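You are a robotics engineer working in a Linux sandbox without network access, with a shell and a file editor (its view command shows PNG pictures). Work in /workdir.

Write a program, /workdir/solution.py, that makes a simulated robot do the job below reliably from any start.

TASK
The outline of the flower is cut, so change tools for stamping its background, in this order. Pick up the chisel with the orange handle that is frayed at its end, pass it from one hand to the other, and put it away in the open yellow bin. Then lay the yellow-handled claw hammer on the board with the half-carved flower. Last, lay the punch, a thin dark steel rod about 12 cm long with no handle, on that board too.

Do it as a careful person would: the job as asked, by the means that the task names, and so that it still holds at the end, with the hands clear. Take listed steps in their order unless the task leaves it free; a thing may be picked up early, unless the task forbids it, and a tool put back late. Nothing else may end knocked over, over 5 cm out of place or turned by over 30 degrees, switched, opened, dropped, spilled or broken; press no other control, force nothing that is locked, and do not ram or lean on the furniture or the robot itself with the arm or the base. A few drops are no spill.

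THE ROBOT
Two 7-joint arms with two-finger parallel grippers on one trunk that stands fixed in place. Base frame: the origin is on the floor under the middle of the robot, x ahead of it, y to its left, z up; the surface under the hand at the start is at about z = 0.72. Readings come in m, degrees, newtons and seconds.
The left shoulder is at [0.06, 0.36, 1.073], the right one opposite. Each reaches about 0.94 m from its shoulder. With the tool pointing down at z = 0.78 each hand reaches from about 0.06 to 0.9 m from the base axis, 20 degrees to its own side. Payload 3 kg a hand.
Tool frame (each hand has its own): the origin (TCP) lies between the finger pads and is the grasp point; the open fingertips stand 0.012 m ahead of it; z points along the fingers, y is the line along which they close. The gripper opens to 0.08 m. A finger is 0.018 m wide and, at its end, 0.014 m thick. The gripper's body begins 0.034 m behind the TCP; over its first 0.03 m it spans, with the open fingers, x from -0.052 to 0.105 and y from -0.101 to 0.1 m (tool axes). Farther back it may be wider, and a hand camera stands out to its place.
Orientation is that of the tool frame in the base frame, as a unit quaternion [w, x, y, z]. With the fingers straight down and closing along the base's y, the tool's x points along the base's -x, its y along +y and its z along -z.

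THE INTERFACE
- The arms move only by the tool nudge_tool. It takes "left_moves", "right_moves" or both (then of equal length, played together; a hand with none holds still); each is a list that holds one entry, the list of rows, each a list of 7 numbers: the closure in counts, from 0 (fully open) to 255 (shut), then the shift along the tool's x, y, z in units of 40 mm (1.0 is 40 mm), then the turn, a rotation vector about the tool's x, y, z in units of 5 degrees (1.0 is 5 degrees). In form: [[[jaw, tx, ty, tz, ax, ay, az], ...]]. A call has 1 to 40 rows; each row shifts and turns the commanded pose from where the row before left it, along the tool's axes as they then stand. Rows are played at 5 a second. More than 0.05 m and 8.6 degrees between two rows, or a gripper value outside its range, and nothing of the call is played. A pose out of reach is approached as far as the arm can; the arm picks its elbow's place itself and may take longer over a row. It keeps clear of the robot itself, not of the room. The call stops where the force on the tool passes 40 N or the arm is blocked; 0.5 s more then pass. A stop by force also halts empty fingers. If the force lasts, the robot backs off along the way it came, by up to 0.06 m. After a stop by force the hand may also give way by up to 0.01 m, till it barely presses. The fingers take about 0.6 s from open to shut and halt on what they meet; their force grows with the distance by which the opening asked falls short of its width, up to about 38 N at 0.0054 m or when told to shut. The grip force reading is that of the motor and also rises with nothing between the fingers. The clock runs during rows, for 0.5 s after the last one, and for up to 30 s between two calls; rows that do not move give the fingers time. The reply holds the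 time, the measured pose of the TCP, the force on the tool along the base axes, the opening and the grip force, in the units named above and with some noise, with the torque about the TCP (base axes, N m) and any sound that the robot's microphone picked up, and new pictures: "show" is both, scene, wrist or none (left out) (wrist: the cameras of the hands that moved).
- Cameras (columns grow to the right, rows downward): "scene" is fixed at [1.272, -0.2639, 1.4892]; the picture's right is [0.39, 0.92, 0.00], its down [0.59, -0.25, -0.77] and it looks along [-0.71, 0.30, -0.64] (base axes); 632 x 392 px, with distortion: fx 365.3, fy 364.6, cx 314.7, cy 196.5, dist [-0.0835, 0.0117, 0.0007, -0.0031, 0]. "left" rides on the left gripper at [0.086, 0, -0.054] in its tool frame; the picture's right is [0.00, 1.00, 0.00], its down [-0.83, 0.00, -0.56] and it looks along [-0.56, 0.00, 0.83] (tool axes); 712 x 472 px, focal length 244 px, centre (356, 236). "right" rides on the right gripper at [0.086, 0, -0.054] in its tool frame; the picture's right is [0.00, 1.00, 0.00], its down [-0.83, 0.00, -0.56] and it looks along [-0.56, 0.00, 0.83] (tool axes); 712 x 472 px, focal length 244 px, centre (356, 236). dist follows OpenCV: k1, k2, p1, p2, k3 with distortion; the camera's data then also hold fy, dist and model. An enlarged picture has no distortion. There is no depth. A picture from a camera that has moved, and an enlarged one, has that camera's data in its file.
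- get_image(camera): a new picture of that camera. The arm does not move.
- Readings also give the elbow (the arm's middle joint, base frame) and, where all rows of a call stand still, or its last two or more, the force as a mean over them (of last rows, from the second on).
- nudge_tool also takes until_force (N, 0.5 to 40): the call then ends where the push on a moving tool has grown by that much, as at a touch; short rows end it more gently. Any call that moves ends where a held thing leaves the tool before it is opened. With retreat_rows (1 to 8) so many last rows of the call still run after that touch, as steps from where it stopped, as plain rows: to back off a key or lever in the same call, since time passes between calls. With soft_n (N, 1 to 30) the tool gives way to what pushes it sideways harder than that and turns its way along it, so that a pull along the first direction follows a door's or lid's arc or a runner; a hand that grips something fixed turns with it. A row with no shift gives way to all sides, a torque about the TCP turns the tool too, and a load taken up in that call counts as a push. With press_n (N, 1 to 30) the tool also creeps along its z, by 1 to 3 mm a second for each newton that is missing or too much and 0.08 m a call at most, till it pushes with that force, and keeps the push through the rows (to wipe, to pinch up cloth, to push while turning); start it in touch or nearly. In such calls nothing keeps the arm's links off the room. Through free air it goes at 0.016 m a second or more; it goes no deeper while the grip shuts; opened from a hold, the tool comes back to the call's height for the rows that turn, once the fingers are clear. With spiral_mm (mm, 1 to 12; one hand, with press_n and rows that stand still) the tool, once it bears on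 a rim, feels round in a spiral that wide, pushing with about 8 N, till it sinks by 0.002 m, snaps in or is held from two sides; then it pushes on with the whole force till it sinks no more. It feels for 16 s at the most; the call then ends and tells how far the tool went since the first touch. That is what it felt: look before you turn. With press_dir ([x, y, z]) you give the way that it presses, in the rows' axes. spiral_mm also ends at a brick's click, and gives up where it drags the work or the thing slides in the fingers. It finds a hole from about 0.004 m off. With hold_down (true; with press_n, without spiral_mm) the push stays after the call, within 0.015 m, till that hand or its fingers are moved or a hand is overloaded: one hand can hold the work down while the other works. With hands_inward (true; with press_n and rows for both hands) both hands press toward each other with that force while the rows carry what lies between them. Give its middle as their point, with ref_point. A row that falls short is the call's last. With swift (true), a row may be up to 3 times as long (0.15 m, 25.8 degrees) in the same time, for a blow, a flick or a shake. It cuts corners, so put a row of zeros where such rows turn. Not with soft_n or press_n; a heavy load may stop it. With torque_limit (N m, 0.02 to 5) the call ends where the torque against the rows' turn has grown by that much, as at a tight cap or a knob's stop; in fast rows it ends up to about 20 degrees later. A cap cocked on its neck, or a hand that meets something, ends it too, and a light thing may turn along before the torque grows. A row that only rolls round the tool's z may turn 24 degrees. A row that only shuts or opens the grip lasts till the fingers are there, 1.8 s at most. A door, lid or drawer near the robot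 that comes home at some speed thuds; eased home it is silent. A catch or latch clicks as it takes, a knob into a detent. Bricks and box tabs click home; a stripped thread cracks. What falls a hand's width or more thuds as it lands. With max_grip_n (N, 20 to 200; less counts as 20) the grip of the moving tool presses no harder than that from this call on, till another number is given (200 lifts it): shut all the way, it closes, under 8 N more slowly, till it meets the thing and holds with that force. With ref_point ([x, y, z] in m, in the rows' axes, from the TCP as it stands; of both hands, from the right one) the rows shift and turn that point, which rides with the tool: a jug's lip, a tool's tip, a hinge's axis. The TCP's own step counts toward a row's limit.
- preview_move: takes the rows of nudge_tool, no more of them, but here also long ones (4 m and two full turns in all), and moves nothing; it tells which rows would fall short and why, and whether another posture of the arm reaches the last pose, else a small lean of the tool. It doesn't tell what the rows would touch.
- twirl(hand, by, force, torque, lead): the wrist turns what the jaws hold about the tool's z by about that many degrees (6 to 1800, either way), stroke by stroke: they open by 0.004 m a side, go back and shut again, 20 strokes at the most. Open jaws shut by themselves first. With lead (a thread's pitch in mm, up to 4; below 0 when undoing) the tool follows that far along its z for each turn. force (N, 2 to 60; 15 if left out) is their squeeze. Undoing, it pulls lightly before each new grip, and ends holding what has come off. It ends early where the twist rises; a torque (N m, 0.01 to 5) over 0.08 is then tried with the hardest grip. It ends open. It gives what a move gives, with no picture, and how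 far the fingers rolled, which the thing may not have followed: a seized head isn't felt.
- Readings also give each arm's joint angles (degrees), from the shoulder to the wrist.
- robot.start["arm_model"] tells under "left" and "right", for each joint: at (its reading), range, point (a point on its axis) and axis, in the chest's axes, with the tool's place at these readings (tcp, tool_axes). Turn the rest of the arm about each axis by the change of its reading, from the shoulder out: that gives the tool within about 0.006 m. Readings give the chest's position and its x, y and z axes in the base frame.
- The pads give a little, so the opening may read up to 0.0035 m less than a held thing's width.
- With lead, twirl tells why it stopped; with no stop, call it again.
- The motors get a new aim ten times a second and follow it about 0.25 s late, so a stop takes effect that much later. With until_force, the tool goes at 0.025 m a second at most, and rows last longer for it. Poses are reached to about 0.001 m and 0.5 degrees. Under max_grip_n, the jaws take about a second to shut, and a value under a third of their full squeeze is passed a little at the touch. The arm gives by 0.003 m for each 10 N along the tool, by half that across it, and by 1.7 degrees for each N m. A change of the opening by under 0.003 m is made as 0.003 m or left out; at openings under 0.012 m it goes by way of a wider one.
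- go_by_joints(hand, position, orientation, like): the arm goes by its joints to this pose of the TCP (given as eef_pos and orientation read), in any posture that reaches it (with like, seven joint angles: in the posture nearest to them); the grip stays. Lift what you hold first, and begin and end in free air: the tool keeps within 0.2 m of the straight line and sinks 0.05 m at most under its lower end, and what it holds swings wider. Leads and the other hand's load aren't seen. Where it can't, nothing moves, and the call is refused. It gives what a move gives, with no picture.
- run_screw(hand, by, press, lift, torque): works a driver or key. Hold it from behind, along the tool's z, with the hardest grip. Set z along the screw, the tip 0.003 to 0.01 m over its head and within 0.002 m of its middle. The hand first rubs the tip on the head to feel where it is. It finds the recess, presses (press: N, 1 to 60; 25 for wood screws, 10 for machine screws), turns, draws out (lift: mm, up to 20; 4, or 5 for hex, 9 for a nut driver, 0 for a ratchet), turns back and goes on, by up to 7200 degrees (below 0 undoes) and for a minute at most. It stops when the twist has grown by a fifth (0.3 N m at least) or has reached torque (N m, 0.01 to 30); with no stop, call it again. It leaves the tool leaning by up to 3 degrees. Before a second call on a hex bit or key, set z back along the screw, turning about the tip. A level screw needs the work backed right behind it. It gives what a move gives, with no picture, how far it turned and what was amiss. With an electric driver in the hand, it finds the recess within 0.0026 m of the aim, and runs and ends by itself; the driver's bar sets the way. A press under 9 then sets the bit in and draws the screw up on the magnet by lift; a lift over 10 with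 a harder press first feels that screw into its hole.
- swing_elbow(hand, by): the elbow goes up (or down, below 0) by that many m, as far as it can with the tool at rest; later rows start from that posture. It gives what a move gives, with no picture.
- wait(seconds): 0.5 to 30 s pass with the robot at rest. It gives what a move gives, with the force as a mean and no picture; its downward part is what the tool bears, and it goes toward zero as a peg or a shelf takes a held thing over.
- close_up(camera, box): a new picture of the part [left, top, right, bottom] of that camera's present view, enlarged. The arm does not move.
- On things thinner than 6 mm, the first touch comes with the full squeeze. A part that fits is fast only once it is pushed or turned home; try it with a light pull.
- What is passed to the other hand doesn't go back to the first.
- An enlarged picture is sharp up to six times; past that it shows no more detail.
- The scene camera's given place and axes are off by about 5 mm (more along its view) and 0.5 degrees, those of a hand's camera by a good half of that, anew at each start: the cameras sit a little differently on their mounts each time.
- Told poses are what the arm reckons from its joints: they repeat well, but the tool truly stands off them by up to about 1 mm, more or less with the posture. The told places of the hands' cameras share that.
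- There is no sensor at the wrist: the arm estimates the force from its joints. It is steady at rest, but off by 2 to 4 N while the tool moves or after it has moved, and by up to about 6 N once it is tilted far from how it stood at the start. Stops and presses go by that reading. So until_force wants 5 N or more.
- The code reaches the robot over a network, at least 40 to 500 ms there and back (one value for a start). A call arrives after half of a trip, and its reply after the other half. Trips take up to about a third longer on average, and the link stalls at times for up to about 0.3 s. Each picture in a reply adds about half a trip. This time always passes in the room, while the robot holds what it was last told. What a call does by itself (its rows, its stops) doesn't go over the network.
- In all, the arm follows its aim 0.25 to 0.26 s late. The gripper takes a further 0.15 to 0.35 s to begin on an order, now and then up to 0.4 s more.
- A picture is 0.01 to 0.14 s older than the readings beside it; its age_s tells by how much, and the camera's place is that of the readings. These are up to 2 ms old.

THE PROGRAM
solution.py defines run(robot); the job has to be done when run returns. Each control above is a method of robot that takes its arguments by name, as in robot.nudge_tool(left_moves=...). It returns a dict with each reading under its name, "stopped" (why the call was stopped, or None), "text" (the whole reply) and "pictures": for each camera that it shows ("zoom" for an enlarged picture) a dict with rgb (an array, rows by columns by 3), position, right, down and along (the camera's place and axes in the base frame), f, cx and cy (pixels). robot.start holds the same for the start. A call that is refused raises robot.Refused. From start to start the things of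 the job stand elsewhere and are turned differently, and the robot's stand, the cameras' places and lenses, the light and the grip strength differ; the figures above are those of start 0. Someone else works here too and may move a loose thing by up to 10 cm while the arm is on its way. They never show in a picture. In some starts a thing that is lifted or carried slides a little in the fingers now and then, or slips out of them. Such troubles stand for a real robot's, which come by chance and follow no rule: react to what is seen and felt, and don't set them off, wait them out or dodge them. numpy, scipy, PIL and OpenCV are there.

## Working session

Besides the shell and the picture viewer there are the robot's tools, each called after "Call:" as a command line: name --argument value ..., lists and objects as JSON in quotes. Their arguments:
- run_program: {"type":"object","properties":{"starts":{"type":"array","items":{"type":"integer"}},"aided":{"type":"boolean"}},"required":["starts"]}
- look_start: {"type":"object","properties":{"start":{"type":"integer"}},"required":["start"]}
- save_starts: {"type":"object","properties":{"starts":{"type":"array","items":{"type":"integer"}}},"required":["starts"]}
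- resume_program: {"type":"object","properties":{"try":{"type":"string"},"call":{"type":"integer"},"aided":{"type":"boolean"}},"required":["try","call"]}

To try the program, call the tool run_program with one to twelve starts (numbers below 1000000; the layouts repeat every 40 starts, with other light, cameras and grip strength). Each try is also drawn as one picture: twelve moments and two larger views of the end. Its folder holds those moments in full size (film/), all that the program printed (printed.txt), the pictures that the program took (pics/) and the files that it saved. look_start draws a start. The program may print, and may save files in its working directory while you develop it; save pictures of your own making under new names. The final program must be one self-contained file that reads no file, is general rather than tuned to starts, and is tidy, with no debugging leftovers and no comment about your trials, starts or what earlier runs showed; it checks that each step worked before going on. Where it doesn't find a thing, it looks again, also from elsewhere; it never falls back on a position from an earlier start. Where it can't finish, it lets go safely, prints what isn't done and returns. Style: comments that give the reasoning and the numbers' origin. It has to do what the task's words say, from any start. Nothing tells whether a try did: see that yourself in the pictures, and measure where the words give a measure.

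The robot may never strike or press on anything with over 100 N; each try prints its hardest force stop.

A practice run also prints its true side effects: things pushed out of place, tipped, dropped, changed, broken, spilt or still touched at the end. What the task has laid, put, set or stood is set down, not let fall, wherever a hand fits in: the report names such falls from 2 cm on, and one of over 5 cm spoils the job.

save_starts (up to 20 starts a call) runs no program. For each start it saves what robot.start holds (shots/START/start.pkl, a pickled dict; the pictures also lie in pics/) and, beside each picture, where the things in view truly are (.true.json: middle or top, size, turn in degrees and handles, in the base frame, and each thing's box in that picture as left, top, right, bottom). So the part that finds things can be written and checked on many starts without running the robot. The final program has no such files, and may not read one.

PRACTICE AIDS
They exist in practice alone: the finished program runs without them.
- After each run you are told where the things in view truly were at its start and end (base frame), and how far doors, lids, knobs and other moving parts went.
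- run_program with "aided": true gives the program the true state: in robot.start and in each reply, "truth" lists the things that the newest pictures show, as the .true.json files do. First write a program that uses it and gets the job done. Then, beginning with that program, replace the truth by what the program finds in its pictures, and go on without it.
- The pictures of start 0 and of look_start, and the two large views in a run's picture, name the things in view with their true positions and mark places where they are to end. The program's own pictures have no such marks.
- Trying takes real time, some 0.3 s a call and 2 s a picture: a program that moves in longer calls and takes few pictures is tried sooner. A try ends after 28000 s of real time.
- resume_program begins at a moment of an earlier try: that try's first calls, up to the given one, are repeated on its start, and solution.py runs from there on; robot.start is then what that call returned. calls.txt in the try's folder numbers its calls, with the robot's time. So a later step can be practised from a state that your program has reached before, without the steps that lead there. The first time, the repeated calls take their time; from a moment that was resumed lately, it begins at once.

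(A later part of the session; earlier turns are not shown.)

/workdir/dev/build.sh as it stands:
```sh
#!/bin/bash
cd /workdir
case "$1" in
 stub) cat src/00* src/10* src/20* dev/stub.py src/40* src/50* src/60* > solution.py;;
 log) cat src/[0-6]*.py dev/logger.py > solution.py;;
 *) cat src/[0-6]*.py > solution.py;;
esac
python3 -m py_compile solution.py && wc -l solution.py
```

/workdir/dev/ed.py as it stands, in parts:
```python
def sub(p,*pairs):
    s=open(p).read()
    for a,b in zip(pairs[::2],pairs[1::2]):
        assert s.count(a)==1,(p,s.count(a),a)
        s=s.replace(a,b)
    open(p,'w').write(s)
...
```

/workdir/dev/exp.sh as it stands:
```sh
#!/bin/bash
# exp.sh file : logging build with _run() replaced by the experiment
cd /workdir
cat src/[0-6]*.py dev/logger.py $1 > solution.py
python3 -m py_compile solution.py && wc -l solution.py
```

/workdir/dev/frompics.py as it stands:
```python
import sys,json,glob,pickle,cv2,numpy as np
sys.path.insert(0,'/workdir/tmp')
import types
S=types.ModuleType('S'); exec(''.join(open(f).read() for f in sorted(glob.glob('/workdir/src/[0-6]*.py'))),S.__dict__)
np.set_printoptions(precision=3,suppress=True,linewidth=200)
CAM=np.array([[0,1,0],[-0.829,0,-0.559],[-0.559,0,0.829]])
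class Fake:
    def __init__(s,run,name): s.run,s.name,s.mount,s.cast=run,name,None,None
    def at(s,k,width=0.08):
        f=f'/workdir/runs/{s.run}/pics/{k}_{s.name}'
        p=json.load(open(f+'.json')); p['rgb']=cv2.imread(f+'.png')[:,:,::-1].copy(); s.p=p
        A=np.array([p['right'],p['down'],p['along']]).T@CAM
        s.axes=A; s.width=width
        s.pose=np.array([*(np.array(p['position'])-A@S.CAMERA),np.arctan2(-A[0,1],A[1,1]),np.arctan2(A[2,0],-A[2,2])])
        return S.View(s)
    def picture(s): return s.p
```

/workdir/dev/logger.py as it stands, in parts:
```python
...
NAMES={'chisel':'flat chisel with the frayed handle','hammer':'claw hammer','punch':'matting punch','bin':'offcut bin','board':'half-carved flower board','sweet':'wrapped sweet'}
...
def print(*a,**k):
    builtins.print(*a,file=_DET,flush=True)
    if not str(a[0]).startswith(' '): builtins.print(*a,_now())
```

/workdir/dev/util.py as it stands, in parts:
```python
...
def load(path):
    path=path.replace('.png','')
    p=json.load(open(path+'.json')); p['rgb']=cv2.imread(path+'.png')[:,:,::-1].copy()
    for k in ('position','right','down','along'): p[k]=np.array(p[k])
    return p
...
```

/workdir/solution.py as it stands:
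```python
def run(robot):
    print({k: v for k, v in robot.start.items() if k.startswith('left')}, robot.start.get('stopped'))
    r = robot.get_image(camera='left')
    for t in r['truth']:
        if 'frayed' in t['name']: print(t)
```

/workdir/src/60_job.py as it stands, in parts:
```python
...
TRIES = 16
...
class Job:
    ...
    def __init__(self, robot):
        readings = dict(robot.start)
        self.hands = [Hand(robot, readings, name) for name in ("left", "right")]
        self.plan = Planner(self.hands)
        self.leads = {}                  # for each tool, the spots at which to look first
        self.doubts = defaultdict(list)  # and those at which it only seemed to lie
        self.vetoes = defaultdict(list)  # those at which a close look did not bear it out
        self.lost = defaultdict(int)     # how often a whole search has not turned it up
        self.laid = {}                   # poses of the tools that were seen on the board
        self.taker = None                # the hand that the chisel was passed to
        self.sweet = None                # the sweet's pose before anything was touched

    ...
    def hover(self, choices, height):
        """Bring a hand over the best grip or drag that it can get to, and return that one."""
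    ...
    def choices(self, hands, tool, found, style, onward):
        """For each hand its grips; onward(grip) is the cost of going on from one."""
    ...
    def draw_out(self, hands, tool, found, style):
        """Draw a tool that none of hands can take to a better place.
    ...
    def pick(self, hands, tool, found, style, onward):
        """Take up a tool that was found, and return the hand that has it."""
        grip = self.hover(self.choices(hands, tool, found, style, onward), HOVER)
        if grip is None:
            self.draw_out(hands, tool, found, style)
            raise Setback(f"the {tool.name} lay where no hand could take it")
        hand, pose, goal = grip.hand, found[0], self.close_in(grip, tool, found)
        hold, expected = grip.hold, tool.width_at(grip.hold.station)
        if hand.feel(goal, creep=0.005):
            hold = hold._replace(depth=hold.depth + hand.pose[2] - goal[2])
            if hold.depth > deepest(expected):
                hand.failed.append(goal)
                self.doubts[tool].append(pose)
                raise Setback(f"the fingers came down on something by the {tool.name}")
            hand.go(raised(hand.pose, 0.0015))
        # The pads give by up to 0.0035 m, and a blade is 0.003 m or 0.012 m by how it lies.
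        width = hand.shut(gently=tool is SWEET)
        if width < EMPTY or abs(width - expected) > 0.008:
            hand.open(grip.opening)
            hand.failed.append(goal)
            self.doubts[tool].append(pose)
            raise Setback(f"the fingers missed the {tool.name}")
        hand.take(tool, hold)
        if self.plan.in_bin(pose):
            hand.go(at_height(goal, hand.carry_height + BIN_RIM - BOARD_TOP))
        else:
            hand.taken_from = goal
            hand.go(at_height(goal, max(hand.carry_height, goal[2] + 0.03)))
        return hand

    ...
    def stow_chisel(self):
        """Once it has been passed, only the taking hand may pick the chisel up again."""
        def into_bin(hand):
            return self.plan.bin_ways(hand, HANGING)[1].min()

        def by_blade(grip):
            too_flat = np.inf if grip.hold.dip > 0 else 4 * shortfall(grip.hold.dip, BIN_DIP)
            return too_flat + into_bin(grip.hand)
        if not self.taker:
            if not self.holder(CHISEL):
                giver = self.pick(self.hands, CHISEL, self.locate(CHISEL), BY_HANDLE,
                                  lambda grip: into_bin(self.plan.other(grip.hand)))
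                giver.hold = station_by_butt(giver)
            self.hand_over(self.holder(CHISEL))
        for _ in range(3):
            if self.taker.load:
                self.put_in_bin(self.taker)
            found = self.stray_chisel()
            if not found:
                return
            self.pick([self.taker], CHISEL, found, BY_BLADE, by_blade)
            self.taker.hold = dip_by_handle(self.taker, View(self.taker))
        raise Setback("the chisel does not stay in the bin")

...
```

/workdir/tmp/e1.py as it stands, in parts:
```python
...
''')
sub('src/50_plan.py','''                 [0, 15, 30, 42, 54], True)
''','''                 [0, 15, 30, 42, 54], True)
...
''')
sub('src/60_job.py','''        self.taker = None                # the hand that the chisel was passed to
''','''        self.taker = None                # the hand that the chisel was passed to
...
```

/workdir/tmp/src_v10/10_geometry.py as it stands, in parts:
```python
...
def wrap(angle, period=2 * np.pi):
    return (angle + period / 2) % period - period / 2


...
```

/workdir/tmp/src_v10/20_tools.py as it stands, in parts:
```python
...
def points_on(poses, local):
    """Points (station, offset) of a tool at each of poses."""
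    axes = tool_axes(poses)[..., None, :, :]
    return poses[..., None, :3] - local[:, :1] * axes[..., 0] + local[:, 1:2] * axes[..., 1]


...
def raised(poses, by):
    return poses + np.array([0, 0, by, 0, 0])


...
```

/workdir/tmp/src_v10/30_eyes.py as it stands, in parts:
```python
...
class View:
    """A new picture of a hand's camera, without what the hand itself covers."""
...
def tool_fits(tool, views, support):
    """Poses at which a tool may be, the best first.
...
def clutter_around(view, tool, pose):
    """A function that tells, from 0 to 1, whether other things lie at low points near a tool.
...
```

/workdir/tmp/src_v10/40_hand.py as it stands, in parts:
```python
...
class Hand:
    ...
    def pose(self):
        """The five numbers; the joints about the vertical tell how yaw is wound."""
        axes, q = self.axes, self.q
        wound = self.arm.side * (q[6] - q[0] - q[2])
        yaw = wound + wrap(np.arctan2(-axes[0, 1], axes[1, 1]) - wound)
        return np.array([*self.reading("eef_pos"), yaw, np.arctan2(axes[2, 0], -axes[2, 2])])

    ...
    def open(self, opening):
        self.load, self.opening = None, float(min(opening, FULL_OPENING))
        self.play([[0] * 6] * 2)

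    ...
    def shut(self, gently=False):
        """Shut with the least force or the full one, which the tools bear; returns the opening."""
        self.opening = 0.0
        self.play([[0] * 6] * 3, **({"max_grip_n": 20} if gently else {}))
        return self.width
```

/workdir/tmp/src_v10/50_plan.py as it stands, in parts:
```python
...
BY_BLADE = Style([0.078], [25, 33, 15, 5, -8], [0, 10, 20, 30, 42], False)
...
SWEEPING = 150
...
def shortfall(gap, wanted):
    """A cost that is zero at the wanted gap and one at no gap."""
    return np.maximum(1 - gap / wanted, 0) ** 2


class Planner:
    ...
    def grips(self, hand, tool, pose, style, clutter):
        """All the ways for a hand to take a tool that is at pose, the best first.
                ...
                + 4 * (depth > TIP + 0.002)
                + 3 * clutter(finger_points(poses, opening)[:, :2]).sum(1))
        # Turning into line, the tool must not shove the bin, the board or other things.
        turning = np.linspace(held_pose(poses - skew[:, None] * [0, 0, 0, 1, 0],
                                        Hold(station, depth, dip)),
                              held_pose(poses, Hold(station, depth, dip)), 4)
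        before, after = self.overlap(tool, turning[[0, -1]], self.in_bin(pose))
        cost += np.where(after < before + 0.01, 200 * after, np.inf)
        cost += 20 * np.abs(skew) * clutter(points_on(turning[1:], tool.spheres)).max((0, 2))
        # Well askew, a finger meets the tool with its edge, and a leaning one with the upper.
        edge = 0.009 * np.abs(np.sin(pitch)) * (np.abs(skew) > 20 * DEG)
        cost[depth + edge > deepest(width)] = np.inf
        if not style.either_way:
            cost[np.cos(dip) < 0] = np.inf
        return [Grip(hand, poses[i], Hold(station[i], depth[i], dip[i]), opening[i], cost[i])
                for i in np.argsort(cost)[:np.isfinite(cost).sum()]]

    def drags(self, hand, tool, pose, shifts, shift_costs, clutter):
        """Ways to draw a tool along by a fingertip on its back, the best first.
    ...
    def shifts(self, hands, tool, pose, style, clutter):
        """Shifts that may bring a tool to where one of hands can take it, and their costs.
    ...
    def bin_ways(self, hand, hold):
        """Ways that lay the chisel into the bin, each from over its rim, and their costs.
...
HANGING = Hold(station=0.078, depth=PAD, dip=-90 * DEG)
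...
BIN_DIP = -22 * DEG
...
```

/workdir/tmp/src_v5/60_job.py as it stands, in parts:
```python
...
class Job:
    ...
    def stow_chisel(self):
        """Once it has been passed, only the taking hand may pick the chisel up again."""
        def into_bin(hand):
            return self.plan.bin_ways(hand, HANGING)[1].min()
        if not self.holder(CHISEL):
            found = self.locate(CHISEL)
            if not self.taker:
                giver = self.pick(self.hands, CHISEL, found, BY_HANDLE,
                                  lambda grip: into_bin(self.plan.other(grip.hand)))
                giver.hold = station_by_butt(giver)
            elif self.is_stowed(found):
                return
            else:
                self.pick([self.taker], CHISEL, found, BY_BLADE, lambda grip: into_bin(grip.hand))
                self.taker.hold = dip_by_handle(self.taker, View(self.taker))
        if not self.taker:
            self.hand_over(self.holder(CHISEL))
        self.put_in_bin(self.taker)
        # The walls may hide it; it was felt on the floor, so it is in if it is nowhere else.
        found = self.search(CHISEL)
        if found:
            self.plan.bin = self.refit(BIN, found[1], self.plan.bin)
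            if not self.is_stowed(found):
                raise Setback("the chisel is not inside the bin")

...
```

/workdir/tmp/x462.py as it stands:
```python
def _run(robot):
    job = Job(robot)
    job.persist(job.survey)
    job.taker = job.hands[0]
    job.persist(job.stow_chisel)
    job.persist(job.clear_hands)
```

Call:
resume_program --try "runs/046_start462" --call 113 --aided true

```text
start 462: the program ran to its end; ended at 319 s after 1 calls; force stops 0; side effects: sweet was pushed out of place; chisel is still touched; picture: runs/051_start462/film.png
truly, at the start (base frame, m): flat chisel with the frayed handle middle [0.578, -0.375, 0.734], turned 101.0 degrees; offcut bin middle [0.373, 0.166, 0.783], turned 153.0 degrees; claw hammer middle [0.697, -0.009, 0.734], turned 102.0 degrees; half-carved flower board middle [0.397, -0.335, 0.729], turned 81.0 degrees; matting punch middle [0.839, 0.333, 0.725], turned -56.0 degrees; gouge middle [0.646, 0.353, 0.732], turned -179.0 degrees; wood chip middle [0.42, 0.345, 0.721], turned -161.0 degrees; narrow chisel middle [0.681, 0.401, 0.732], turned -174.0 degrees; folded sanding pad middle [0.588, -0.269, 0.724]; pink table cover middle [0.491, -0.275, 0.699], its own corners [[0.868, -0.553, 0.595], [0.868, 0.12, 0.72], [0.247, 0.108, 0.595], [0.213, -0.585, 0.56]], 76% lying open
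truly, at the end (base frame, m): flat chisel with the frayed handle middle [0.374, 0.162, 0.787], turned -136.0 degrees; offcut bin middle [0.374, 0.165, 0.783], turned 152.0 degrees; claw hammer middle [0.73, 0.055, 0.734], turned 129.0 degrees; half-carved flower board middle [0.397, -0.334, 0.729], turned 80.0 degrees; matting punch middle [0.839, 0.333, 0.725], turned -56.0 degrees; pencil middle [0.455, 0.46, 0.724], turned 93.0 degrees; wrapped sweet middle [0.66, -0.102, 0.726], turned 16.0 degrees; gouge middle [0.646, 0.353, 0.732], turned -179.0 degrees; pink table cover middle [0.492, -0.275, 0.699], its own corners [[0.867, -0.553, 0.595], [0.868, 0.12, 0.72], [0.246, 0.108, 0.595], [0.212, -0.584, 0.56]], 76% lying open; practice blank middle [0.345, 0.55, 0.729], turned 92.0 degrees
{'left_eef_pos': [0.3285, 0.1185, 0.8236], 'left_orientation': [0.078, 0.904, 0.373, -0.196], 'left_force': [0.2, -0.9, -1.1], 'left_wrist_torque': [0.21, 0.09, 0.02], 'left_grip_width': 0.0035, 'left_finger_force': 28.0, 'left_joint angles': [13.3, 5.8, 23.8, 156.5, 46.6, 30.5, -141.1], 'left_elbow': [0.1558, 0.303, 1.3801], "left joints allow a turn about the tool's z of": [70.0, -260.0]} None
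{'name': 'flat chisel with the frayed handle', 'centre': [0.374, 0.162, 0.787], 'size': [0.211, 0.038, 0.038], 'yaw': -136.0, 'tilt': 90, 'foot_top_z': [0.721, 0.852]}
```

```bash
cd /workdir && cat > tmp/xr.py <<'E'
def _run(robot):
    job = Job(robot)
    hand = job.hands[0]
    hand.opening = 0.0
    MODE
    View(hand); print(_T[NAMES['chisel']])
    hand.go(raised(hand.pose, 0.1))
E
sed 's/MODE/hand.open(hand.width + 0.02)/' tmp/xr.py > tmp/xr1.py; dev/exp.sh tmp/xr1.py
```

```text
2053 solution.py
```

Call:
resume_program --try "runs/046_start462" --call 113 --aided true

```text
start 462: the program ran to its end; ended at 322 s after 3 calls; force stops 0; side effects: sweet was pushed out of place; picture: runs/052_start462/film.png
truly, at the start (base frame, m): flat chisel with the frayed handle middle [0.578, -0.375, 0.734], turned 101.0 degrees; offcut bin middle [0.373, 0.166, 0.783], turned 153.0 degrees; claw hammer middle [0.697, -0.009, 0.734], turned 102.0 degrees; half-carved flower board middle [0.397, -0.335, 0.729], turned 81.0 degrees; matting punch middle [0.839, 0.333, 0.725], turned -56.0 degrees; gouge middle [0.646, 0.353, 0.732], turned -179.0 degrees; wood chip middle [0.42, 0.345, 0.721], turned -161.0 degrees; narrow chisel middle [0.681, 0.401, 0.732], turned -174.0 degrees; folded sanding pad middle [0.588, -0.269, 0.724]; pink table cover middle [0.491, -0.275, 0.699], its own corners [[0.868, -0.553, 0.595], [0.868, 0.12, 0.72], [0.247, 0.108, 0.595], [0.213, -0.585, 0.56]], 76% lying open
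truly, at the end (base frame, m): flat chisel with the frayed handle middle [0.358, 0.17, 0.736], turned -133.0 degrees; offcut bin middle [0.374, 0.165, 0.783], turned 152.0 degrees; claw hammer middle [0.73, 0.055, 0.734], turned 129.0 degrees; half-carved flower board middle [0.397, -0.334, 0.729], turned 80.0 degrees; matting punch middle [0.839, 0.333, 0.725], turned -56.0 degrees; pencil middle [0.455, 0.46, 0.724], turned 93.0 degrees; wrapped sweet middle [0.66, -0.102, 0.726], turned 16.0 degrees
{'name': 'flat chisel with the frayed handle', 'centre': [0.354, 0.173, 0.736], 'size': [0.211, 0.038, 0.038], 'yaw': -131.0, 'tilt': 172, 'foot_top_z': [0.706, 0.766]} t=320
real 19 cpu 1 t=322 t=322
```

```bash
cd /workdir && sed 's/MODE/hand.move([hand.pose + [0,0,0,0,-4*DEG]], 0.01, 1*DEG); View(hand); print(_T[NAMES["chisel"]]); hand.open(hand.width + 0.02)/' tmp/xr.py > tmp/xr1.py; dev/exp.sh tmp/xr1.py
```

```text
2053 solution.py
```

Call:
resume_program --try "runs/046_start462" --call 113 --aided true

```text
start 462: the program ran to its end; ended at 323 s after 5 calls; force stops 0; side effects: sweet was pushed out of place; picture: runs/053_start462/film.png
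truly, at the start (base frame, m): flat chisel with the frayed handle middle [0.578, -0.375, 0.734], turned 101.0 degrees; offcut bin middle [0.373, 0.166, 0.783], turned 153.0 degrees; claw hammer middle [0.697, -0.009, 0.734], turned 102.0 degrees; half-carved flower board middle [0.397, -0.335, 0.729], turned 81.0 degrees; matting punch middle [0.839, 0.333, 0.725], turned -56.0 degrees; gouge middle [0.646, 0.353, 0.732], turned -179.0 degrees; wood chip middle [0.42, 0.345, 0.721], turned -161.0 degrees; narrow chisel middle [0.681, 0.401, 0.732], turned -174.0 degrees; folded sanding pad middle [0.588, -0.269, 0.724]; pink table cover middle [0.491, -0.275, 0.699], its own corners [[0.868, -0.553, 0.595], [0.868, 0.12, 0.72], [0.247, 0.108, 0.595], [0.213, -0.585, 0.56]], 76% lying open
truly, at the end (base frame, m): flat chisel with the frayed handle middle [0.357, 0.169, 0.736], turned -134.0 degrees; offcut bin middle [0.374, 0.166, 0.783], turned 152.0 degrees; claw hammer middle [0.73, 0.055, 0.734], turned 129.0 degrees; half-carved flower board middle [0.397, -0.334, 0.729], turned 80.0 degrees; matting punch middle [0.839, 0.333, 0.725], turned -56.0 degrees; pencil middle [0.455, 0.46, 0.724], turned 93.0 degrees; wrapped sweet middle [0.66, -0.102, 0.726], turned 16.0 degrees
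{'name': 'flat chisel with the frayed handle', 'centre': [0.374, 0.162, 0.787], 'size': [0.211, 0.038, 0.038], 'yaw': -136.0, 'tilt': 91, 'foot_top_z': [0.721, 0.852]} t=320
{'name': 'flat chisel with the frayed handle', 'centre': [0.344, 0.18, 0.737], 'size': [0.211, 0.038, 0.038], 'yaw': -127.0, 'tilt': 121, 'foot_top_z': [0.703, 0.77]} t=322
real 22 cpu 1 t=323 t=323
```

```bash
cd /workdir && cat > solution.py <<'E'
def run(robot):
    robot.wait(seconds=0.5)
E
cat runs/045_start448/printed.txt; ls runs/045_start448/pics | grep png | tr '\n' ' '; sed -n 28,75p runs/045_start448/calls.txt | tr '\n' ';'
```

```text
Once more: the hammer slipped out of the fingers.
The job is done.
000_left.png 000_right.png 000_scene.png 002_left.png 004_left.png 007_right.png 009_right.png 012_right.png 014_right.png 018_right.png 021_right.png 027_right.png 035_right.png 045_left.png 059_left.png 062_left.png 067_right.png 070_right.png 074_right.png 076_right.png 088_right.png 090_right.png 094_right.png 096_right.png 103_right.png 111_right.png 113_left.png 116_left.png 119_left.png 121_left.png 130_left.png 138_right.png 140_right.png 142_right.png 28 87.6 s nudge_tool;29 89.7 s nudge_tool;30 91.1 s nudge_tool;31 92.7 s nudge_tool;32 96.3 s nudge_tool;33 103.0 s nudge_tool;34 103.2 s get_image;35 105.0 s nudge_tool;36 111.1 s nudge_tool;37 114.8 s nudge_tool;38 121.7 s nudge_tool;39 125.2 s nudge_tool;40 126.9 s nudge_tool;41 128.4 s nudge_tool;42 130.1 s nudge_tool;43 132.0 s nudge_tool;44 134.1 s nudge_tool;45 134.3 s get_image;46 136.2 s nudge_tool;47 136.3 s get_image;48 149.4 s nudge_tool;49 154.5 s nudge_tool;50 156.0 s nudge_tool;51 156.2 s get_image;52 157.9 s nudge_tool;53 158.1 s get_image;54 167.4 s nudge_tool;55 169.1 s nudge_tool;56 169.3 s get_image;57 170.9 s nudge_tool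;58 171.0 s get_image;59 173.6 s nudge_tool;60 175.3 s nudge_tool;61 177.0 s nudge_tool;62 178.7 s nudge_tool;63 188.0 s nudge_tool;64 189.6 s nudge_tool;65 191.2 s wait;66 192.9 s nudge_tool;67 194.7 s nudge_tool;68 194.8 s get_image;69 196.6 s nudge_tool;70 196.8 s get_image;71 205.3 s nudge_tool;72 207.3 s nudge_tool;73 207.4 s get_image;74 208.9 s nudge_tool;75 209.1 s get_image;
```

Call:
resume_program --try "runs/046_start462" --call 115 --aided true

```text
start 462: the program ran to its end; ended at 316 s after 1 calls; force stops 0; side effects: sweet was pushed out of place; picture: runs/054_start462/film.png
truly, at the start (base frame, m): flat chisel with the frayed handle middle [0.578, -0.375, 0.734], turned 101.0 degrees; offcut bin middle [0.373, 0.166, 0.783], turned 153.0 degrees; claw hammer middle [0.697, -0.009, 0.734], turned 102.0 degrees; half-carved flower board middle [0.397, -0.335, 0.729], turned 81.0 degrees; matting punch middle [0.839, 0.333, 0.725], turned -56.0 degrees; gouge middle [0.646, 0.353, 0.732], turned -179.0 degrees; wood chip middle [0.42, 0.345, 0.721], turned -161.0 degrees; narrow chisel middle [0.681, 0.401, 0.732], turned -174.0 degrees; folded sanding pad middle [0.588, -0.269, 0.724]; pink table cover middle [0.491, -0.275, 0.699], its own corners [[0.868, -0.553, 0.595], [0.868, 0.12, 0.72], [0.247, 0.108, 0.595], [0.213, -0.585, 0.56]], 76% lying open
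truly, at the end (base frame, m): flat chisel with the frayed handle middle [0.531, 0.005, 0.734], turned 123.0 degrees; offcut bin middle [0.375, 0.165, 0.783], turned 153.0 degrees; claw hammer middle [0.73, 0.055, 0.734], turned 129.0 degrees; half-carved flower board middle [0.397, -0.334, 0.729], turned 80.0 degrees; matting punch middle [0.839, 0.333, 0.725], turned -56.0 degrees; pencil middle [0.455, 0.46, 0.724], turned 93.0 degrees; wrapped sweet middle [0.66, -0.102, 0.726], turned 16.0 degrees; gouge middle [0.646, 0.353, 0.732], turned -179.0 degrees
```

```bash
cd /workdir && cat > tmp/xr1.py <<'E'
def _run(robot):
    job = Job(robot)
    hand = job.hands[0]
    hand.opening = hand.width
    View(hand); print(_T[NAMES['hammer']]['centre'], _T[NAMES['chisel']]['yaw'])
    for opening in np.arange(hand.opening, 0.003, -0.0035)[1:]:
        hand.open(opening)
        if opening < 0.033:
            View(hand); print(round(opening, 4), hand.width, _T[NAMES['hammer']]['centre'], _T[NAMES['chisel']]['yaw'])
    hand.shut()
    View(hand); print(hand.width, _T[NAMES['hammer']]['centre'], _T[NAMES['chisel']]['yaw'])
E
dev/exp.sh tmp/xr1.py
```

```text
2057 solution.py
```

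Call:
resume_program --try "runs/046_start462" --call 105 --aided true

```text
start 462: the program ran to its end; ended at 318 s after 27 calls; force stops 0; side effects: sweet was pushed out of place; chisel is still touched; cover is still touched; picture: runs/055_start462/film.png
truly, at the start (base frame, m): flat chisel with the frayed handle middle [0.578, -0.375, 0.734], turned 101.0 degrees; offcut bin middle [0.373, 0.166, 0.783], turned 153.0 degrees; claw hammer middle [0.697, -0.009, 0.734], turned 102.0 degrees; half-carved flower board middle [0.397, -0.335, 0.729], turned 81.0 degrees; matting punch middle [0.839, 0.333, 0.725], turned -56.0 degrees; gouge middle [0.646, 0.353, 0.732], turned -179.0 degrees; wood chip middle [0.42, 0.345, 0.721], turned -161.0 degrees; narrow chisel middle [0.681, 0.401, 0.732], turned -174.0 degrees; folded sanding pad middle [0.588, -0.269, 0.724]; pink table cover middle [0.491, -0.275, 0.699], its own corners [[0.868, -0.553, 0.595], [0.868, 0.12, 0.72], [0.247, 0.108, 0.595], [0.213, -0.585, 0.56]], 76% lying open
truly, at the end (base frame, m): flat chisel with the frayed handle middle [0.538, -0.003, 0.734], turned 124.0 degrees; offcut bin middle [0.373, 0.165, 0.783], turned 152.0 degrees; claw hammer middle [0.706, 0.048, 0.734], turned 128.0 degrees; half-carved flower board middle [0.397, -0.334, 0.729], turned 80.0 degrees; matting punch middle [0.839, 0.333, 0.725], turned -56.0 degrees; wrapped sweet middle [0.645, -0.099, 0.726], turned 44.0 degrees; pink table cover middle [0.492, -0.275, 0.699], its own corners [[0.867, -0.553, 0.595], [0.867, 0.121, 0.72], [0.247, 0.107, 0.595], [0.212, -0.585, 0.56]], 76% lying open; folded sanding pad middle [0.588, -0.268, 0.724]; gouge middle [0.646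, 0.353, 0.732], turned -179.0 degrees; pencil middle [0.455, 0.46, 0.724], turned 93.0 degrees; narrow chisel middle [0.681, 0.401, 0.732], turned -174.0 degrees
[0.697, -0.009, 0.734] 86.0 t=294
0.0306 0.031 [0.697, -0.009, 0.734] 86.0 t=305
0.0271 0.027 [0.697, -0.009, 0.734] 87.0 t=306
0.0236 0.0232 [0.697, -0.009, 0.734] 90.0 t=308
0.0201 0.0202 [0.697, -0.009, 0.734] 90.0 t=309
0.0166 0.0163 [0.697, -0.009, 0.734] 105.0 t=311
0.0131 0.0133 [0.697, -0.009, 0.734] 105.0 t=312
0.0096 0.0098 [0.702, 0.003, 0.734] 110.0 t=314
0.0061 0.0067 [0.706, 0.033, 0.734] 119.0 t=316
0.0037 [0.706, 0.048, 0.734] 124.0 t=318
real 89 cpu 1 t=318 t=318
```

```bash
cd /workdir && dev/build.sh; cat > tmp/o462b.py <<'E'
exec(open('/workdir/dev/frompics.py').read())
import time
DEG=S.DEG
start=pickle.load(open('/workdir/shots/462/start.pkl','rb'))
class R: pass
r=R(); r.start=start
job=S.Job(r); plan=job.plan
plan.bin=np.array([0.371,0.166,60*DEG]); plan.board=np.array([0.397,-0.335,81*DEG])
left=job.hands[0]
for name,ks in (('left',('048','050')),('left',('063','065')),('left',('082','084')),('right',('088','090')),('right',('102','104')),('right',('117','119'))):
    h=Fake('046_start462',name); views=[h.at(k) for k in ks]
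    f=S.tool_fits(S.CHISEL,views,plan.support)[0]; pose=f.where
    cl=S.clutter_around(views[0],S.CHISEL,pose)
    g=plan.grips(left,S.CHISEL,pose,S.BY_BLADE,cl)
    print(ks,pose[:3],round(pose[3]/DEG),'n',len(g))
    for x in g[:2]: print('    ',round(x.cost,1),'skew',round(S.wrap(x.pose[3]-pose[3])/DEG),'pitch',round(x.pose[4]/DEG))
    gh=plan.grips(left,S.CHISEL,pose,S.BY_HANDLE._replace(either_way=True),cl)
    print('    by handle',len(gh),[(round(x.cost,1),round(S.wrap(x.pose[3]-pose[3])/DEG)) for x in gh[:2]])
    sh,c=plan.shifts([left],S.CHISEL,pose,S.BY_BLADE,cl)
    o=np.argsort(c)[:4]; print('    shifts',[(np.round(sh[i],2).tolist(),round(c[i],1)) for i in o])
E
python3 tmp/o462b.py
```

```text
1973 solution.py
('048', '050') [0.476 0.121 0.734] 82 n 0
    by handle 0 []
    shifts [([-0.0, -0.03], np.float64(70.1)), ([-0.01, -0.06], np.float64(72.4)), ([-0.01, -0.1], np.float64(75.6)), ([0.08, 0.06], np.float64(153.2))]
('063', '065') [0.47  0.086 0.734] 82 n 0
    by handle 0 []
    shifts [([-0.0, -0.03], np.float64(71.5)), ([-0.01, -0.06], np.float64(73.9)), ([-0.01, -0.1], np.float64(77.3)), ([0.06, -0.08], np.float64(155.3))]
('082', '084') [ 0.453 -0.012  0.734] 82 n 0
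    by handle 122 [(np.float64(0.2), -180), (np.float64(0.3), -180)]
    shifts [([0.06, -0.01], np.float64(4.3)), ([0.02, -0.02], np.float64(6.1)), ([-0.0, -0.03], np.float64(6.6)), ([-0.01, -0.06], np.float64(12.5))]
('088', '090') [ 0.455 -0.01   0.734] 81 n 0
    by handle 118 [(np.float64(0.2), -180), (np.float64(0.3), -170)]
    shifts [([0.06, -0.01], np.float64(4.1)), ([0.02, -0.02], np.float64(6.1)), ([-0.0, -0.03], np.float64(6.6)), ([0.03, -0.0], np.float64(14.4))]
('102', '104') [ 0.476 -0.014  0.734] 82 n 6
     10.3 skew 30 pitch -8
     11.8 skew 30 pitch -8
    by handle 186 [(np.float64(0.2), -180), (np.float64(0.3), -170)]
    shifts [([0.06, -0.01], np.float64(2.3)), ([0.04, -0.05], np.float64(2.4)), ([0.03, -0.0], np.float64(4.2)), ([0.02, -0.02], np.float64(4.2))]
('117', '119') [ 0.494 -0.017  0.734] 86 n 12
     5.0 skew 20 pitch -8
     6.5 skew 20 pitch -8
    by handle 202 [(np.float64(0.2), -180), (np.float64(0.3), -170)]
    shifts [([0.04, -0.05], np.float64(2.8)), ([0.02, -0.02], np.float64(2.9)), ([0.03, -0.0], np.float64(3.1)), ([-0.0, -0.03], np.float64(4.5))]
```

```bash
cd /workdir && cat dev/ed.py && python3 - <<'E'
import sys; sys.path.insert(0,'dev')
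from ed import sub
sub('src/50_plan.py', """        cost += 20 * np.abs(skew) * clutter(points_on(turning[1:], tool.spheres)).max((0, 2))
""", """        swept = np.abs(skew) * clutter(points_on(turning[1:], tool.spheres)).max((0, 2))
        cost += 20 * swept
        if style is BY_BLADE:
            # From there the handle swings 0.03 m for each 10 degrees, with force enough to
            # shove the hammer. And the flatter the hold, the higher it is let go in the bin.
            cost += SWEEPING * swept + np.where(dip > 0, np.inf, 4 * shortfall(dip, BIN_DIP))
""")
sub('src/60_job.py', """        def into_bin(hand):
            return self.plan.bin_ways(hand, HANGING)[1].min()

        def by_blade(grip):
            too_flat = np.inf if grip.hold.dip > 0 else 4 * shortfall(grip.hold.dip, BIN_DIP)
            return too_flat + into_bin(grip.hand)
""", """        def into_bin(hand):
            return self.plan.bin_ways(hand, HANGING)[1].min()
""")
sub('src/60_job.py', "self.pick([self.taker], CHISEL, found, BY_BLADE, by_blade)", "self.pick([self.taker], CHISEL, found, BY_BLADE, lambda grip: into_bin(grip.hand))")
sub('src/60_job.py', """        \"\"\"Take up a tool that was found, and return the hand that has it.\"\"\"
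        grip = self.hover(self.choices(hands, tool, found, style, onward), HOVER)
        if grip is None:
            self.draw_out(hands, tool, found, style)
""", """        \"\"\"Take up a tool that was found, and return the hand that has it.

        A grip that sweeps other things along is the last resort, when half of the
        tries have gone on drags.
        \"\"\"
        most = SWEEPING / 3 if self.drags[tool] < TRIES / 2 else np.inf
        grip = self.hover([[grip for grip in grips if grip.cost < most]
                           for grips in self.choices(hands, tool, found, style, onward)], HOVER)
        if grip is None:
            self.drags[tool] += 1
            self.draw_out(hands, tool, found, style)
""")
sub('src/60_job.py', """        self.laid = {}  """, """        self.drags = defaultdict(int)    # and how often it had to be drawn to a better place
        self.laid = {}  """)
E
grep -n "self.drags\b\|plan.drags" src/*.py; python3 tmp/o462b.py; dev/exp.sh tmp/x462.py
```

```text
def sub(p,*pairs):
    s=open(p).read()
    for a,b in zip(pairs[::2],pairs[1::2]):
        assert s.count(a)==1,(p,s.count(a),a)
        s=s.replace(a,b)
    open(p,'w').write(s)
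def cut(p,a,b,new):
    s=open(p).read(); assert s.count(a)==1,(a,s.count(a)); i=s.index(a); j=s.index(b,i) if b else len(s)
    open(p,'w').write(s[:i]+new+s[j:])
src/60_job.py:27:        self.drags = defaultdict(int)    # and how often it had to be drawn to a better place
src/60_job.py:194:        drag = self.hover([self.plan.drags(hand, tool, pose, shifts, costs, clutter)
src/60_job.py:240:        most = SWEEPING / 3 if self.drags[tool] < TRIES / 2 else np.inf
src/60_job.py:244:            self.drags[tool] += 1
('048', '050') [0.476 0.121 0.734] 82 n 0
    by handle 0 []
    shifts [([-0.0, -0.03], np.float64(70.1)), ([-0.01, -0.06], np.float64(72.4)), ([-0.01, -0.1], np.float64(75.6)), ([0.08, 0.06], np.float64(153.2))]
('063', '065') [0.47  0.086 0.734] 82 n 0
    by handle 0 []
    shifts [([-0.0, -0.03], np.float64(71.5)), ([-0.01, -0.06], np.float64(73.9)), ([-0.01, -0.1], np.float64(77.3)), ([0.06, -0.08], np.float64(155.3))]
('082', '084') [ 0.453 -0.012  0.734] 82 n 0
    by handle 122 [(np.float64(0.2), -180), (np.float64(0.3), -180)]
    shifts [([0.06, -0.01], np.float64(4.3)), ([-0.0, -0.03], np.float64(37.1)), ([0.04, -0.05], np.float64(57.5)), ([-0.01, -0.06], np.float64(69.8))]
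('088', '090') [ 0.455 -0.01   0.734] 81 n 0
    by handle 118 [(np.float64(0.2), -180), (np.float64(0.3), -170)]
    shifts [([0.06, -0.01], np.float64(4.1)), ([-0.0, -0.03], np.float64(25.0)), ([0.04, -0.05], np.float64(30.1)), ([-0.02, 0.02], np.float64(72.1))]
('102', '104') [ 0.476 -0.014  0.734] 82 n 2
     134.3 skew 42 pitch 5
     135.8 skew 42 pitch 5
    by handle 186 [(np.float64(0.2), -180), (np.float64(0.3), -170)]
    shifts [([0.06, -0.01], np.float64(2.4)), ([0.04, -0.05], np.float64(2.4)), ([0.03, -0.0], np.float64(4.2)), ([0.02, -0.02], np.float64(4.2))]
('117', '119') [ 0.494 -0.017  0.734] 86 n 6
     97.4 skew 30 pitch 5
     98.9 skew 30 pitch 5
    by handle 202 [(np.float64(0.2), -180), (np.float64(0.3), -170)]
    shifts [([0.04, -0.05], np.float64(2.8)), ([0.02, -0.02], np.float64(2.9)), ([0.03, -0.0], np.float64(3.1)), ([-0.0, -0.03], np.float64(5.2))]
2061 solution.py
```

Call:
resume_program --try "runs/046_start462" --call 95 --aided true

```text
start 462: the program ran to its end; ended at 420 s after 49 calls; force stops 0; side effects: none; picture: runs/056_start462/film.png
truly, at the start (base frame, m): flat chisel with the frayed handle middle [0.578, -0.375, 0.734], turned 101.0 degrees; offcut bin middle [0.373, 0.166, 0.783], turned 153.0 degrees; claw hammer middle [0.697, -0.009, 0.734], turned 102.0 degrees; half-carved flower board middle [0.397, -0.335, 0.729], turned 81.0 degrees; matting punch middle [0.839, 0.333, 0.725], turned -56.0 degrees; gouge middle [0.646, 0.353, 0.732], turned -179.0 degrees; wood chip middle [0.42, 0.345, 0.721], turned -161.0 degrees; narrow chisel middle [0.681, 0.401, 0.732], turned -174.0 degrees; folded sanding pad middle [0.588, -0.269, 0.724]; pink table cover middle [0.491,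 -0.275, 0.699], its own corners [[0.868, -0.553, 0.595], [0.868, 0.12, 0.72], [0.247, 0.108, 0.595], [0.213, -0.585, 0.56]], 76% lying open
truly, at the end (base frame, m): flat chisel with the frayed handle middle [0.358, 0.159, 0.736], turned -95.0 degrees; offcut bin middle [0.372, 0.165, 0.783], turned 150.0 degrees; claw hammer middle [0.698, -0.007, 0.734], turned 103.0 degrees; half-carved flower board middle [0.397, -0.335, 0.729], turned 81.0 degrees; matting punch middle [0.839, 0.333, 0.725], turned -56.0 degrees; practice blank middle [0.345, 0.55, 0.729], turned 92.0 degrees; wooden mallet middle [0.65, 0.655, 0.75], turned -178.0 degrees; pencil middle [0.455, 0.46, 0.724], turned 93.0 degrees; diamond honing plate middle [0.67, 0.525, 0.728], turned -180.0 degrees
real 364 cpu 58 t=420 t=420
```

```bash
cd /workdir && cut -c1-200 runs/056_start462/detail.txt
```

```text
  find_box bin [0.36  0.16  1.068] err [-10.5   8.9  -0.8] t=284 pic 3
  find_box board [ 0.394 -0.334  1.386] err [ 0.5  3.4 -1.6] t=284 pic 3
  tool_fits chisel [ 0.495 -0.016  0.734] dip 3 s0.70 f0.90 | [ 0.486 -0.109  0.734] dip 3 s0.36 f0.84 err [-2.1  0.3 -0.7] true z 0.734 t=321 pic 5
  hover left [0.501 0.062 0.735] yaw 105 pitch 5 cost 10.2 st 0.078 depth 0.0052 open 0.043 t=344 pic 5
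  confirm chisel OK s0.59 shown 0.59 d [-0.2  2. ] -1.0 err [-2.2  2.3 -1.7] t=344 pic 6
  confirm chisel OK s0.61 shown 0.56 d [-0.8 -0.4] -0.3 err [-3.1  1.9 -2. ] t=346 pic 7
  feel left False dz 0.0003 z 0.7350 F [-0.2 -0.6 -0.9] {'creep': 0.005} t=350 pic 7
  shut left 0.0034 t=352 pic 7
   inhand left chisel off [-0.004  0.001 -0.   ] tilt 90 exp 3 w 0.0034 t=354
  dip_by_handle -2 -> 7 t=354 pic 8
   inhand left chisel off [-0.005  0.001  0.026] tilt 91 exp 18 w 0.0034 t=365
  dip_by_handle 7 -> -5 t=365 pic 9
  follow_box bin None  t=365 pic 9
   inhand left chisel off [-0.006  0.001  0.011] tilt 90 exp 25 w 0.0034 t=368
   inhand left chisel off [-0.006  0.001  0.01 ] tilt 90 exp 25 w 0.0034 t=370
  follow_box bin [0.361 0.151 4.168] err [-18.1   2.1 178.8] t=370 pic 11
   inhand left chisel off [-0.005  0.001  0.011] tilt 91 exp 30 w 0.0034 t=374
  dip_by_handle -5 -> -5 t=374 pic 12
  follow_box bin None  t=374 pic 12
   inhand left chisel off [-0.006  0.001  0.01 ] tilt 89 exp 25 w 0.0034 t=378
   inhand left chisel off [-0.006  0.001  0.011] tilt 90 exp 25 w 0.0034 t=380
  follow_box bin [0.365 0.151 4.193] err [ -16.2   -1.1 -179.7] t=380 pic 14
  feel left False dz 0.0003 z 0.8241 F [ 0.1 -0.2 -0.9] {'force': 12, 'creep': 0.006} t=396 pic 14
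   MOVED flat chisel with the frayed handle [0.445, 0.133, 1.096] -121.0 -> [0.358, 0.159, 0.736] -95.0 170
  tool_fits chisel [0.359 0.159 0.738] dip 3 s0.70 f0.86 | [0.578 0.312 0.789] dip -38 s0.31 f0.02 err [-0.2  0.9  0. ] true z 0.736 t=405 pic 16
  follow_box bin [0.371 0.165 7.288] err [-0.3  0.5 -2.4] t=405 pic 16
real 364 cpu 58 t=420
```

```bash
cd /workdir && sed -n 1,235p src/30_eyes.py
```

```text
# ---------------------------------------------------------------------------
# Seeing
# ---------------------------------------------------------------------------

# Shades as log(red / green), log(green / blue) and log(green), measured on the
# things, each with its spread. The ratios hardly change with light and shade.
ORANGE = ((0.51, 0.67, 4.35), (0.10, 0.20, 0.5))
ORANGE_IN_BIN = ((0.55, 1.16, 4.1), (0.10, 0.30, 0.5))
FIBRE = ((0.33, 0.44, 4.65), (0.12, 0.17, 0.5))
STEEL = ((0.12, 0.12, 3.95), (0.13, 0.10, 0.5))
STEEL_IN_BIN = ((0.28, 0.61, 3.55), (0.13, 0.30, 0.35))
COLOURS = {
    "orange": [ORANGE, ORANGE_IN_BIN],
    "fibre": [FIBRE],
    "butt": [ORANGE, FIBRE],
    "steel": [STEEL],
    "blade": [STEEL, STEEL_IN_BIN],
    "yellow": [((0.17, 1.46, 5.05), (0.12, 0.45, 0.5))],
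    "wrapper": [((0.55, -0.12, 3.8), (0.12, 0.13, 0.45))],
    "seam": [((0.21, 0.8, 4.8), (0.1, 0.3, 0.5))],
    "bin": [((0.25, 1.03, 4.7), (0.13, 0.30, 0.7))],
    "board": [((0.55, 0.43, 4.15), (0.11, 0.13, 0.6))],
}

# All that the arms can reach of the bench: ranges of x and y.
BENCH = np.array([[0.28, 1.02], [-0.62, 0.68]])

# x and z of the pads' rear corner on the camera's side, as the cameras see it on average.
PAD_CORNER = np.array([0.0106, -0.0053])


class View:
    """A new picture of a hand's camera, without what the hand itself covers."""

    def __init__(self, hand):
        picture = hand.picture()
        self.hand, self.origin = hand, np.array(picture["position"], float)
        f = picture["f"]
        self.matrix = (np.array([[f, 0, picture["cx"]], [0, f, picture["cy"]], [0, 0, 1]])
                       @ np.array([picture[axis] for axis in ("right", "down", "along")]))
        smooth = cv2.GaussianBlur(picture["rgb"].astype(np.float32), (0, 0), 0.8)
        # A hand's first picture is taken from high up, where the bench does not tint the pads.
        if hand.mount is None:
            hand.mount = self.offset_by_pads(hand, smooth)
        self.origin += hand.axes @ hand.mount
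        if hand.cast is None:
            hand.cast = self.colour_of_pads(hand, smooth)
        # Adding 8 keeps the grain of dark pixels out of the ratios.
        red, green, blue = np.log(smooth / hand.cast + 8).transpose(2, 0, 1)
        self.colour = np.dstack([red - green, green - blue, green])
        self.colour[self.covered_by(hand)] = np.nan
        self.likenesses = {}

    def offset_by_pads(self, hand, image):
        """How far the camera sits off its told place, along the tool's axes.

        That is some 0.003 m each way, so 0.015 m are searched. Each dark pad meets
        its white finger along two edges, 0.008 m from its face, whatever lies behind.
        """
        x, z = np.vstack([np.linspace(PAD_CORNER + [0, 0.012], PAD_CORNER + [0, 0.002], 8),
                          np.linspace(PAD_CORNER - [0.002, 0], PAD_CORNER - [0.015, 0], 8)]).T
        side, outward = grid([-1, 1], [-0.002, -0.0007, 0.0007, 0.002]).T[..., None]
        points = hand_points(hand.pose, x, side * (hand.width / 2 + 0.008 + outward), z)
        light = np.log(image[..., 1] + 8)

        def score(offsets):
            seen = self.sample(light, points - (offsets @ hand.axes.T)[:, None, None])
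            return (seen * np.sign(outward)).sum((1, 2))
        offsets = grid(*[np.linspace(-0.015, 0.015, 21)] * 3)
        return climb(score, offsets[score(offsets).argmax()], [0.001] * 3, 6).where

    def colour_of_pads(self, hand, image):
        """The camera's colour cast: the pads are a neutral grey."""
        side, y, z = grid([-1, 1], np.linspace(0.002, 0.006, 5), np.linspace(-0.003, 0.005, 7)).T
        pads = self.sample(image, hand_points(hand.pose, 0.009, side * (hand.width / 2 + y), z)) + 1
        return np.median(pads / pads[:, 1:2], 0)

    def covered_by(self, hand):
        """The picture's rim, and the fingers and body with 0.003 m to spare."""
        covered = np.ones(self.colour.shape[:2], np.uint8)
        covered[1:-1, 1:-1] = 0
        half = hand.width / 2
        finger = np.vstack([grid([-0.012, 0.011], [half, half + 0.017], [TIP + 0.002]),
                            grid([-0.013, 0.013], [half, half + 0.03], [-PALM])])
        body = grid([-0.02, 0.025], [-0.1, 0.1], [-PALM, -0.05])
        for part in (finger, finger * [1, -1, 1], body):
            pixels = self.pixels(hand.pose[:3] + part @ hand.axes.T)
            cv2.fillConvexPoly(covered, cv2.convexHull(pixels.astype(np.int32)), 1)
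        return covered > 0

    def pixels(self, points):
        seen = (points - self.origin) @ self.matrix.T
        return seen[..., :2] / np.maximum(seen[..., 2:], 1e-4)

    def sample(self, image, points):
        """Values of an image where points show in it; NaN if they do not show."""
        pixels = self.pixels(points)
        height, width = image.shape[:2]
        return image[np.clip(pixels[..., 1], 0, height - 1).astype(np.int32),
                     np.clip(pixels[..., 0], 0, width - 1).astype(np.int32)]

    def likeness(self, name):
        """How like a colour each pixel is, from 0 to 1."""
        if name not in self.likenesses:
            apart = [(((self.colour - middle) / spread) ** 2).sum(2)
                     for middle, spread in np.array(COLOURS[name], np.float32)]
            self.likenesses[name] = np.exp(-0.5 * np.min(apart, 0))
        return self.likenesses[name]

    def share(self, name):
        """How far each pixel counts as of a colour: fully within 1.4 spreads, not past 2."""
        return np.clip(4 * self.likeness(name) - 0.6, 0, 1)

    def rays(self, stride):
        """Directions of the pixels on a grid that look downward, and those pixels."""
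        height, width = self.colour.shape[:2]
        pixels = grid(np.arange(0, width, stride), np.arange(0, height, stride))
        rays = np.column_stack([pixels + 0.5, np.ones(len(pixels))]) @ np.linalg.inv(self.matrix).T
        free = np.isfinite(self.colour[pixels[:, 1], pixels[:, 0], 0]) & (rays[:, 2] < -0.25)
        return rays[free], pixels[free]


def unlike(colours, others):
    """How much colours differ, from 0 to 1; light and shade count for little."""
    return np.minimum(np.linalg.norm((colours - others) / [0.25, 0.3, 1.2], axis=-1), 1)


def in_chunks(score, candidates, size):
    return np.concatenate([score(candidates[i:i + size]) for i in range(0, len(candidates), size)])


def climb(score, best, steps, rounds):
    """Follow a score uphill on ever finer grids; returns the top and its score."""
    around = grid(*[[0, -step, step] if step else [0] for step in steps])
    for _ in range(rounds):
        scores = score(best + around)
        best = best + around[scores.argmax()]
        if scores.argmax() == 0:
            around = around / 2
    return Fit(best, scores.max())


def distinct(places, scores, count, apart):
    """Indices of the best places that are not near a better one of about their heading."""
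    chosen = []
    while len(chosen) < count and np.isfinite(scores).any():
        chosen.append(np.nanargmax(scores))
        change = places - places[chosen[-1]]
        near = (np.linalg.norm(change[:, :2], axis=1) < apart) & (np.cos(change[:, 2]) > 0.9)
        scores = np.where(near, np.nan, scores)
    return chosen


Fit = namedtuple("Fit", "where score")


def best_first(fits):
    return sorted(fits, key=lambda fit: -fit.score)


# -- the bin and the board: boxes whose outline has to cover just their colour --

Box = namedtuple("Box", "name length width top low_wall hidden_by")
BIN = Box("bin", BIN_LENGTH, BIN_WIDTH, BIN_RIM, BIN_FRONT, ("orange", "steel"))
BOARD = Box("board", BOARD_LENGTH, BOARD_WIDTH, BOARD_TOP, None, ("yellow", "steel"))


def box_pixels(box, views, centre, stride):
    """The rays that come down within 0.3 m of a point.

    Returns their origins and directions, how far each is of the box's colour, and
    how far of another one. The colours of tools that may hide the box are neither.
    """
    parts = []
    for view in views:
        rays, pixels = view.rays(stride)
        spots = view.origin + rays * (((box.top + TABLE) / 2 - view.origin[2]) / rays[:, 2:])
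        near = np.linalg.norm(spots[:, :2] - centre, axis=1) < 0.3
        own, *tools = (view.share(colour)[pixels[near, 1], pixels[near, 0]]
                       for colour in (box.name, *box.hidden_by))
        parts.append((np.tile(view.origin, (near.sum(), 1)), rays[near], own,
                      (1 - own) * (1 - np.max(tools, 0))))
    return [np.concatenate(part) for part in zip(*parts)]


def box_match(box, pixels, places):
    """Overlap over union of the box's outline at places and the pixels of its colour."""
    origins, rays, own, other = pixels
    at_top, at_foot = ((z - origins[:, 2]) / rays[:, 2] for z in (box.top, TABLE))
    spans = []
    for axis, size in ((heading(places[:, 2]), box.length), (across(places[:, 2]), box.width)):
        start = axis @ origins[:, :2].T - (axis * places[:, :2]).sum(1, keepdims=True)
        speed = axis @ rays[:, :2].T + 1e-9
        spans.append(((-size / 2 - start) / speed, (size / 2 - start) / speed))
    enters = np.maximum(np.minimum(*spans[0]), np.minimum(*spans[1]))
    leaves = np.minimum(np.maximum(*spans[0]), np.maximum(*spans[1]))
    hit = np.maximum(enters, at_top) < np.minimum(leaves, at_foot)
    if box.low_wall:
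        # A ray that goes in at the top and out over the low wall meets nothing.
        at_wall = (box.low_wall - origins[:, 2]) / rays[:, 2]
        hit &= ~((enters < at_top) & (leaves == spans[0][1]) & (leaves < at_wall))
    return hit @ own / (own.sum() + hit @ other + 1)


def fit_box(box, views, centre, old=None):
    """The best place for a box within about 0.12 m of a point.

    Where its ends are out of view, a slight pull keeps it at its old place.
    """
    def score(pixels):
        return lambda places: box_match(box, pixels, places) - (
            0 if old is None else np.linalg.norm(places[:, :2] - old[:2], axis=1))
    shifts = np.linspace(-0.12, 0.12, 9)
    places = grid(centre[0] + shifts, centre[1] + shifts,
                  np.arange(0, 360 if box.low_wall else 180, 15) * DEG)
    coarse, fine = (score(box_pixels(box, views, centre, stride)) for stride in (12, 4))
    starts = list(places[distinct(places, in_chunks(coarse, places, 200), 2, 0.1)])
    if old is not None:
        starts.append(old)
    if box.low_wall:
        # Only the notch over the low wall tells the bin's front from its back.
        starts += [start + [0, 0, np.pi] for start in starts]
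    return best_first(climb(fine, start, [0.015, 0.015, 0.1], 12) for start in starts)[0]


def outline_shown(box, views, place):
    """The share of a line 0.02 m outside a box's top that the views show."""
    around = heading(np.arange(24) * 15 * DEG)
    around /= np.abs(around).max(1, keepdims=True)
    line = to_world(around * [box.length / 2 + 0.02, box.width / 2 + 0.02], place)
    points = np.column_stack([line, np.full(len(line), box.top)])
    return np.isfinite([view.sample(view.colour[..., 0], points) for view in views]).any(0).mean()


def find_box(box, views):
```

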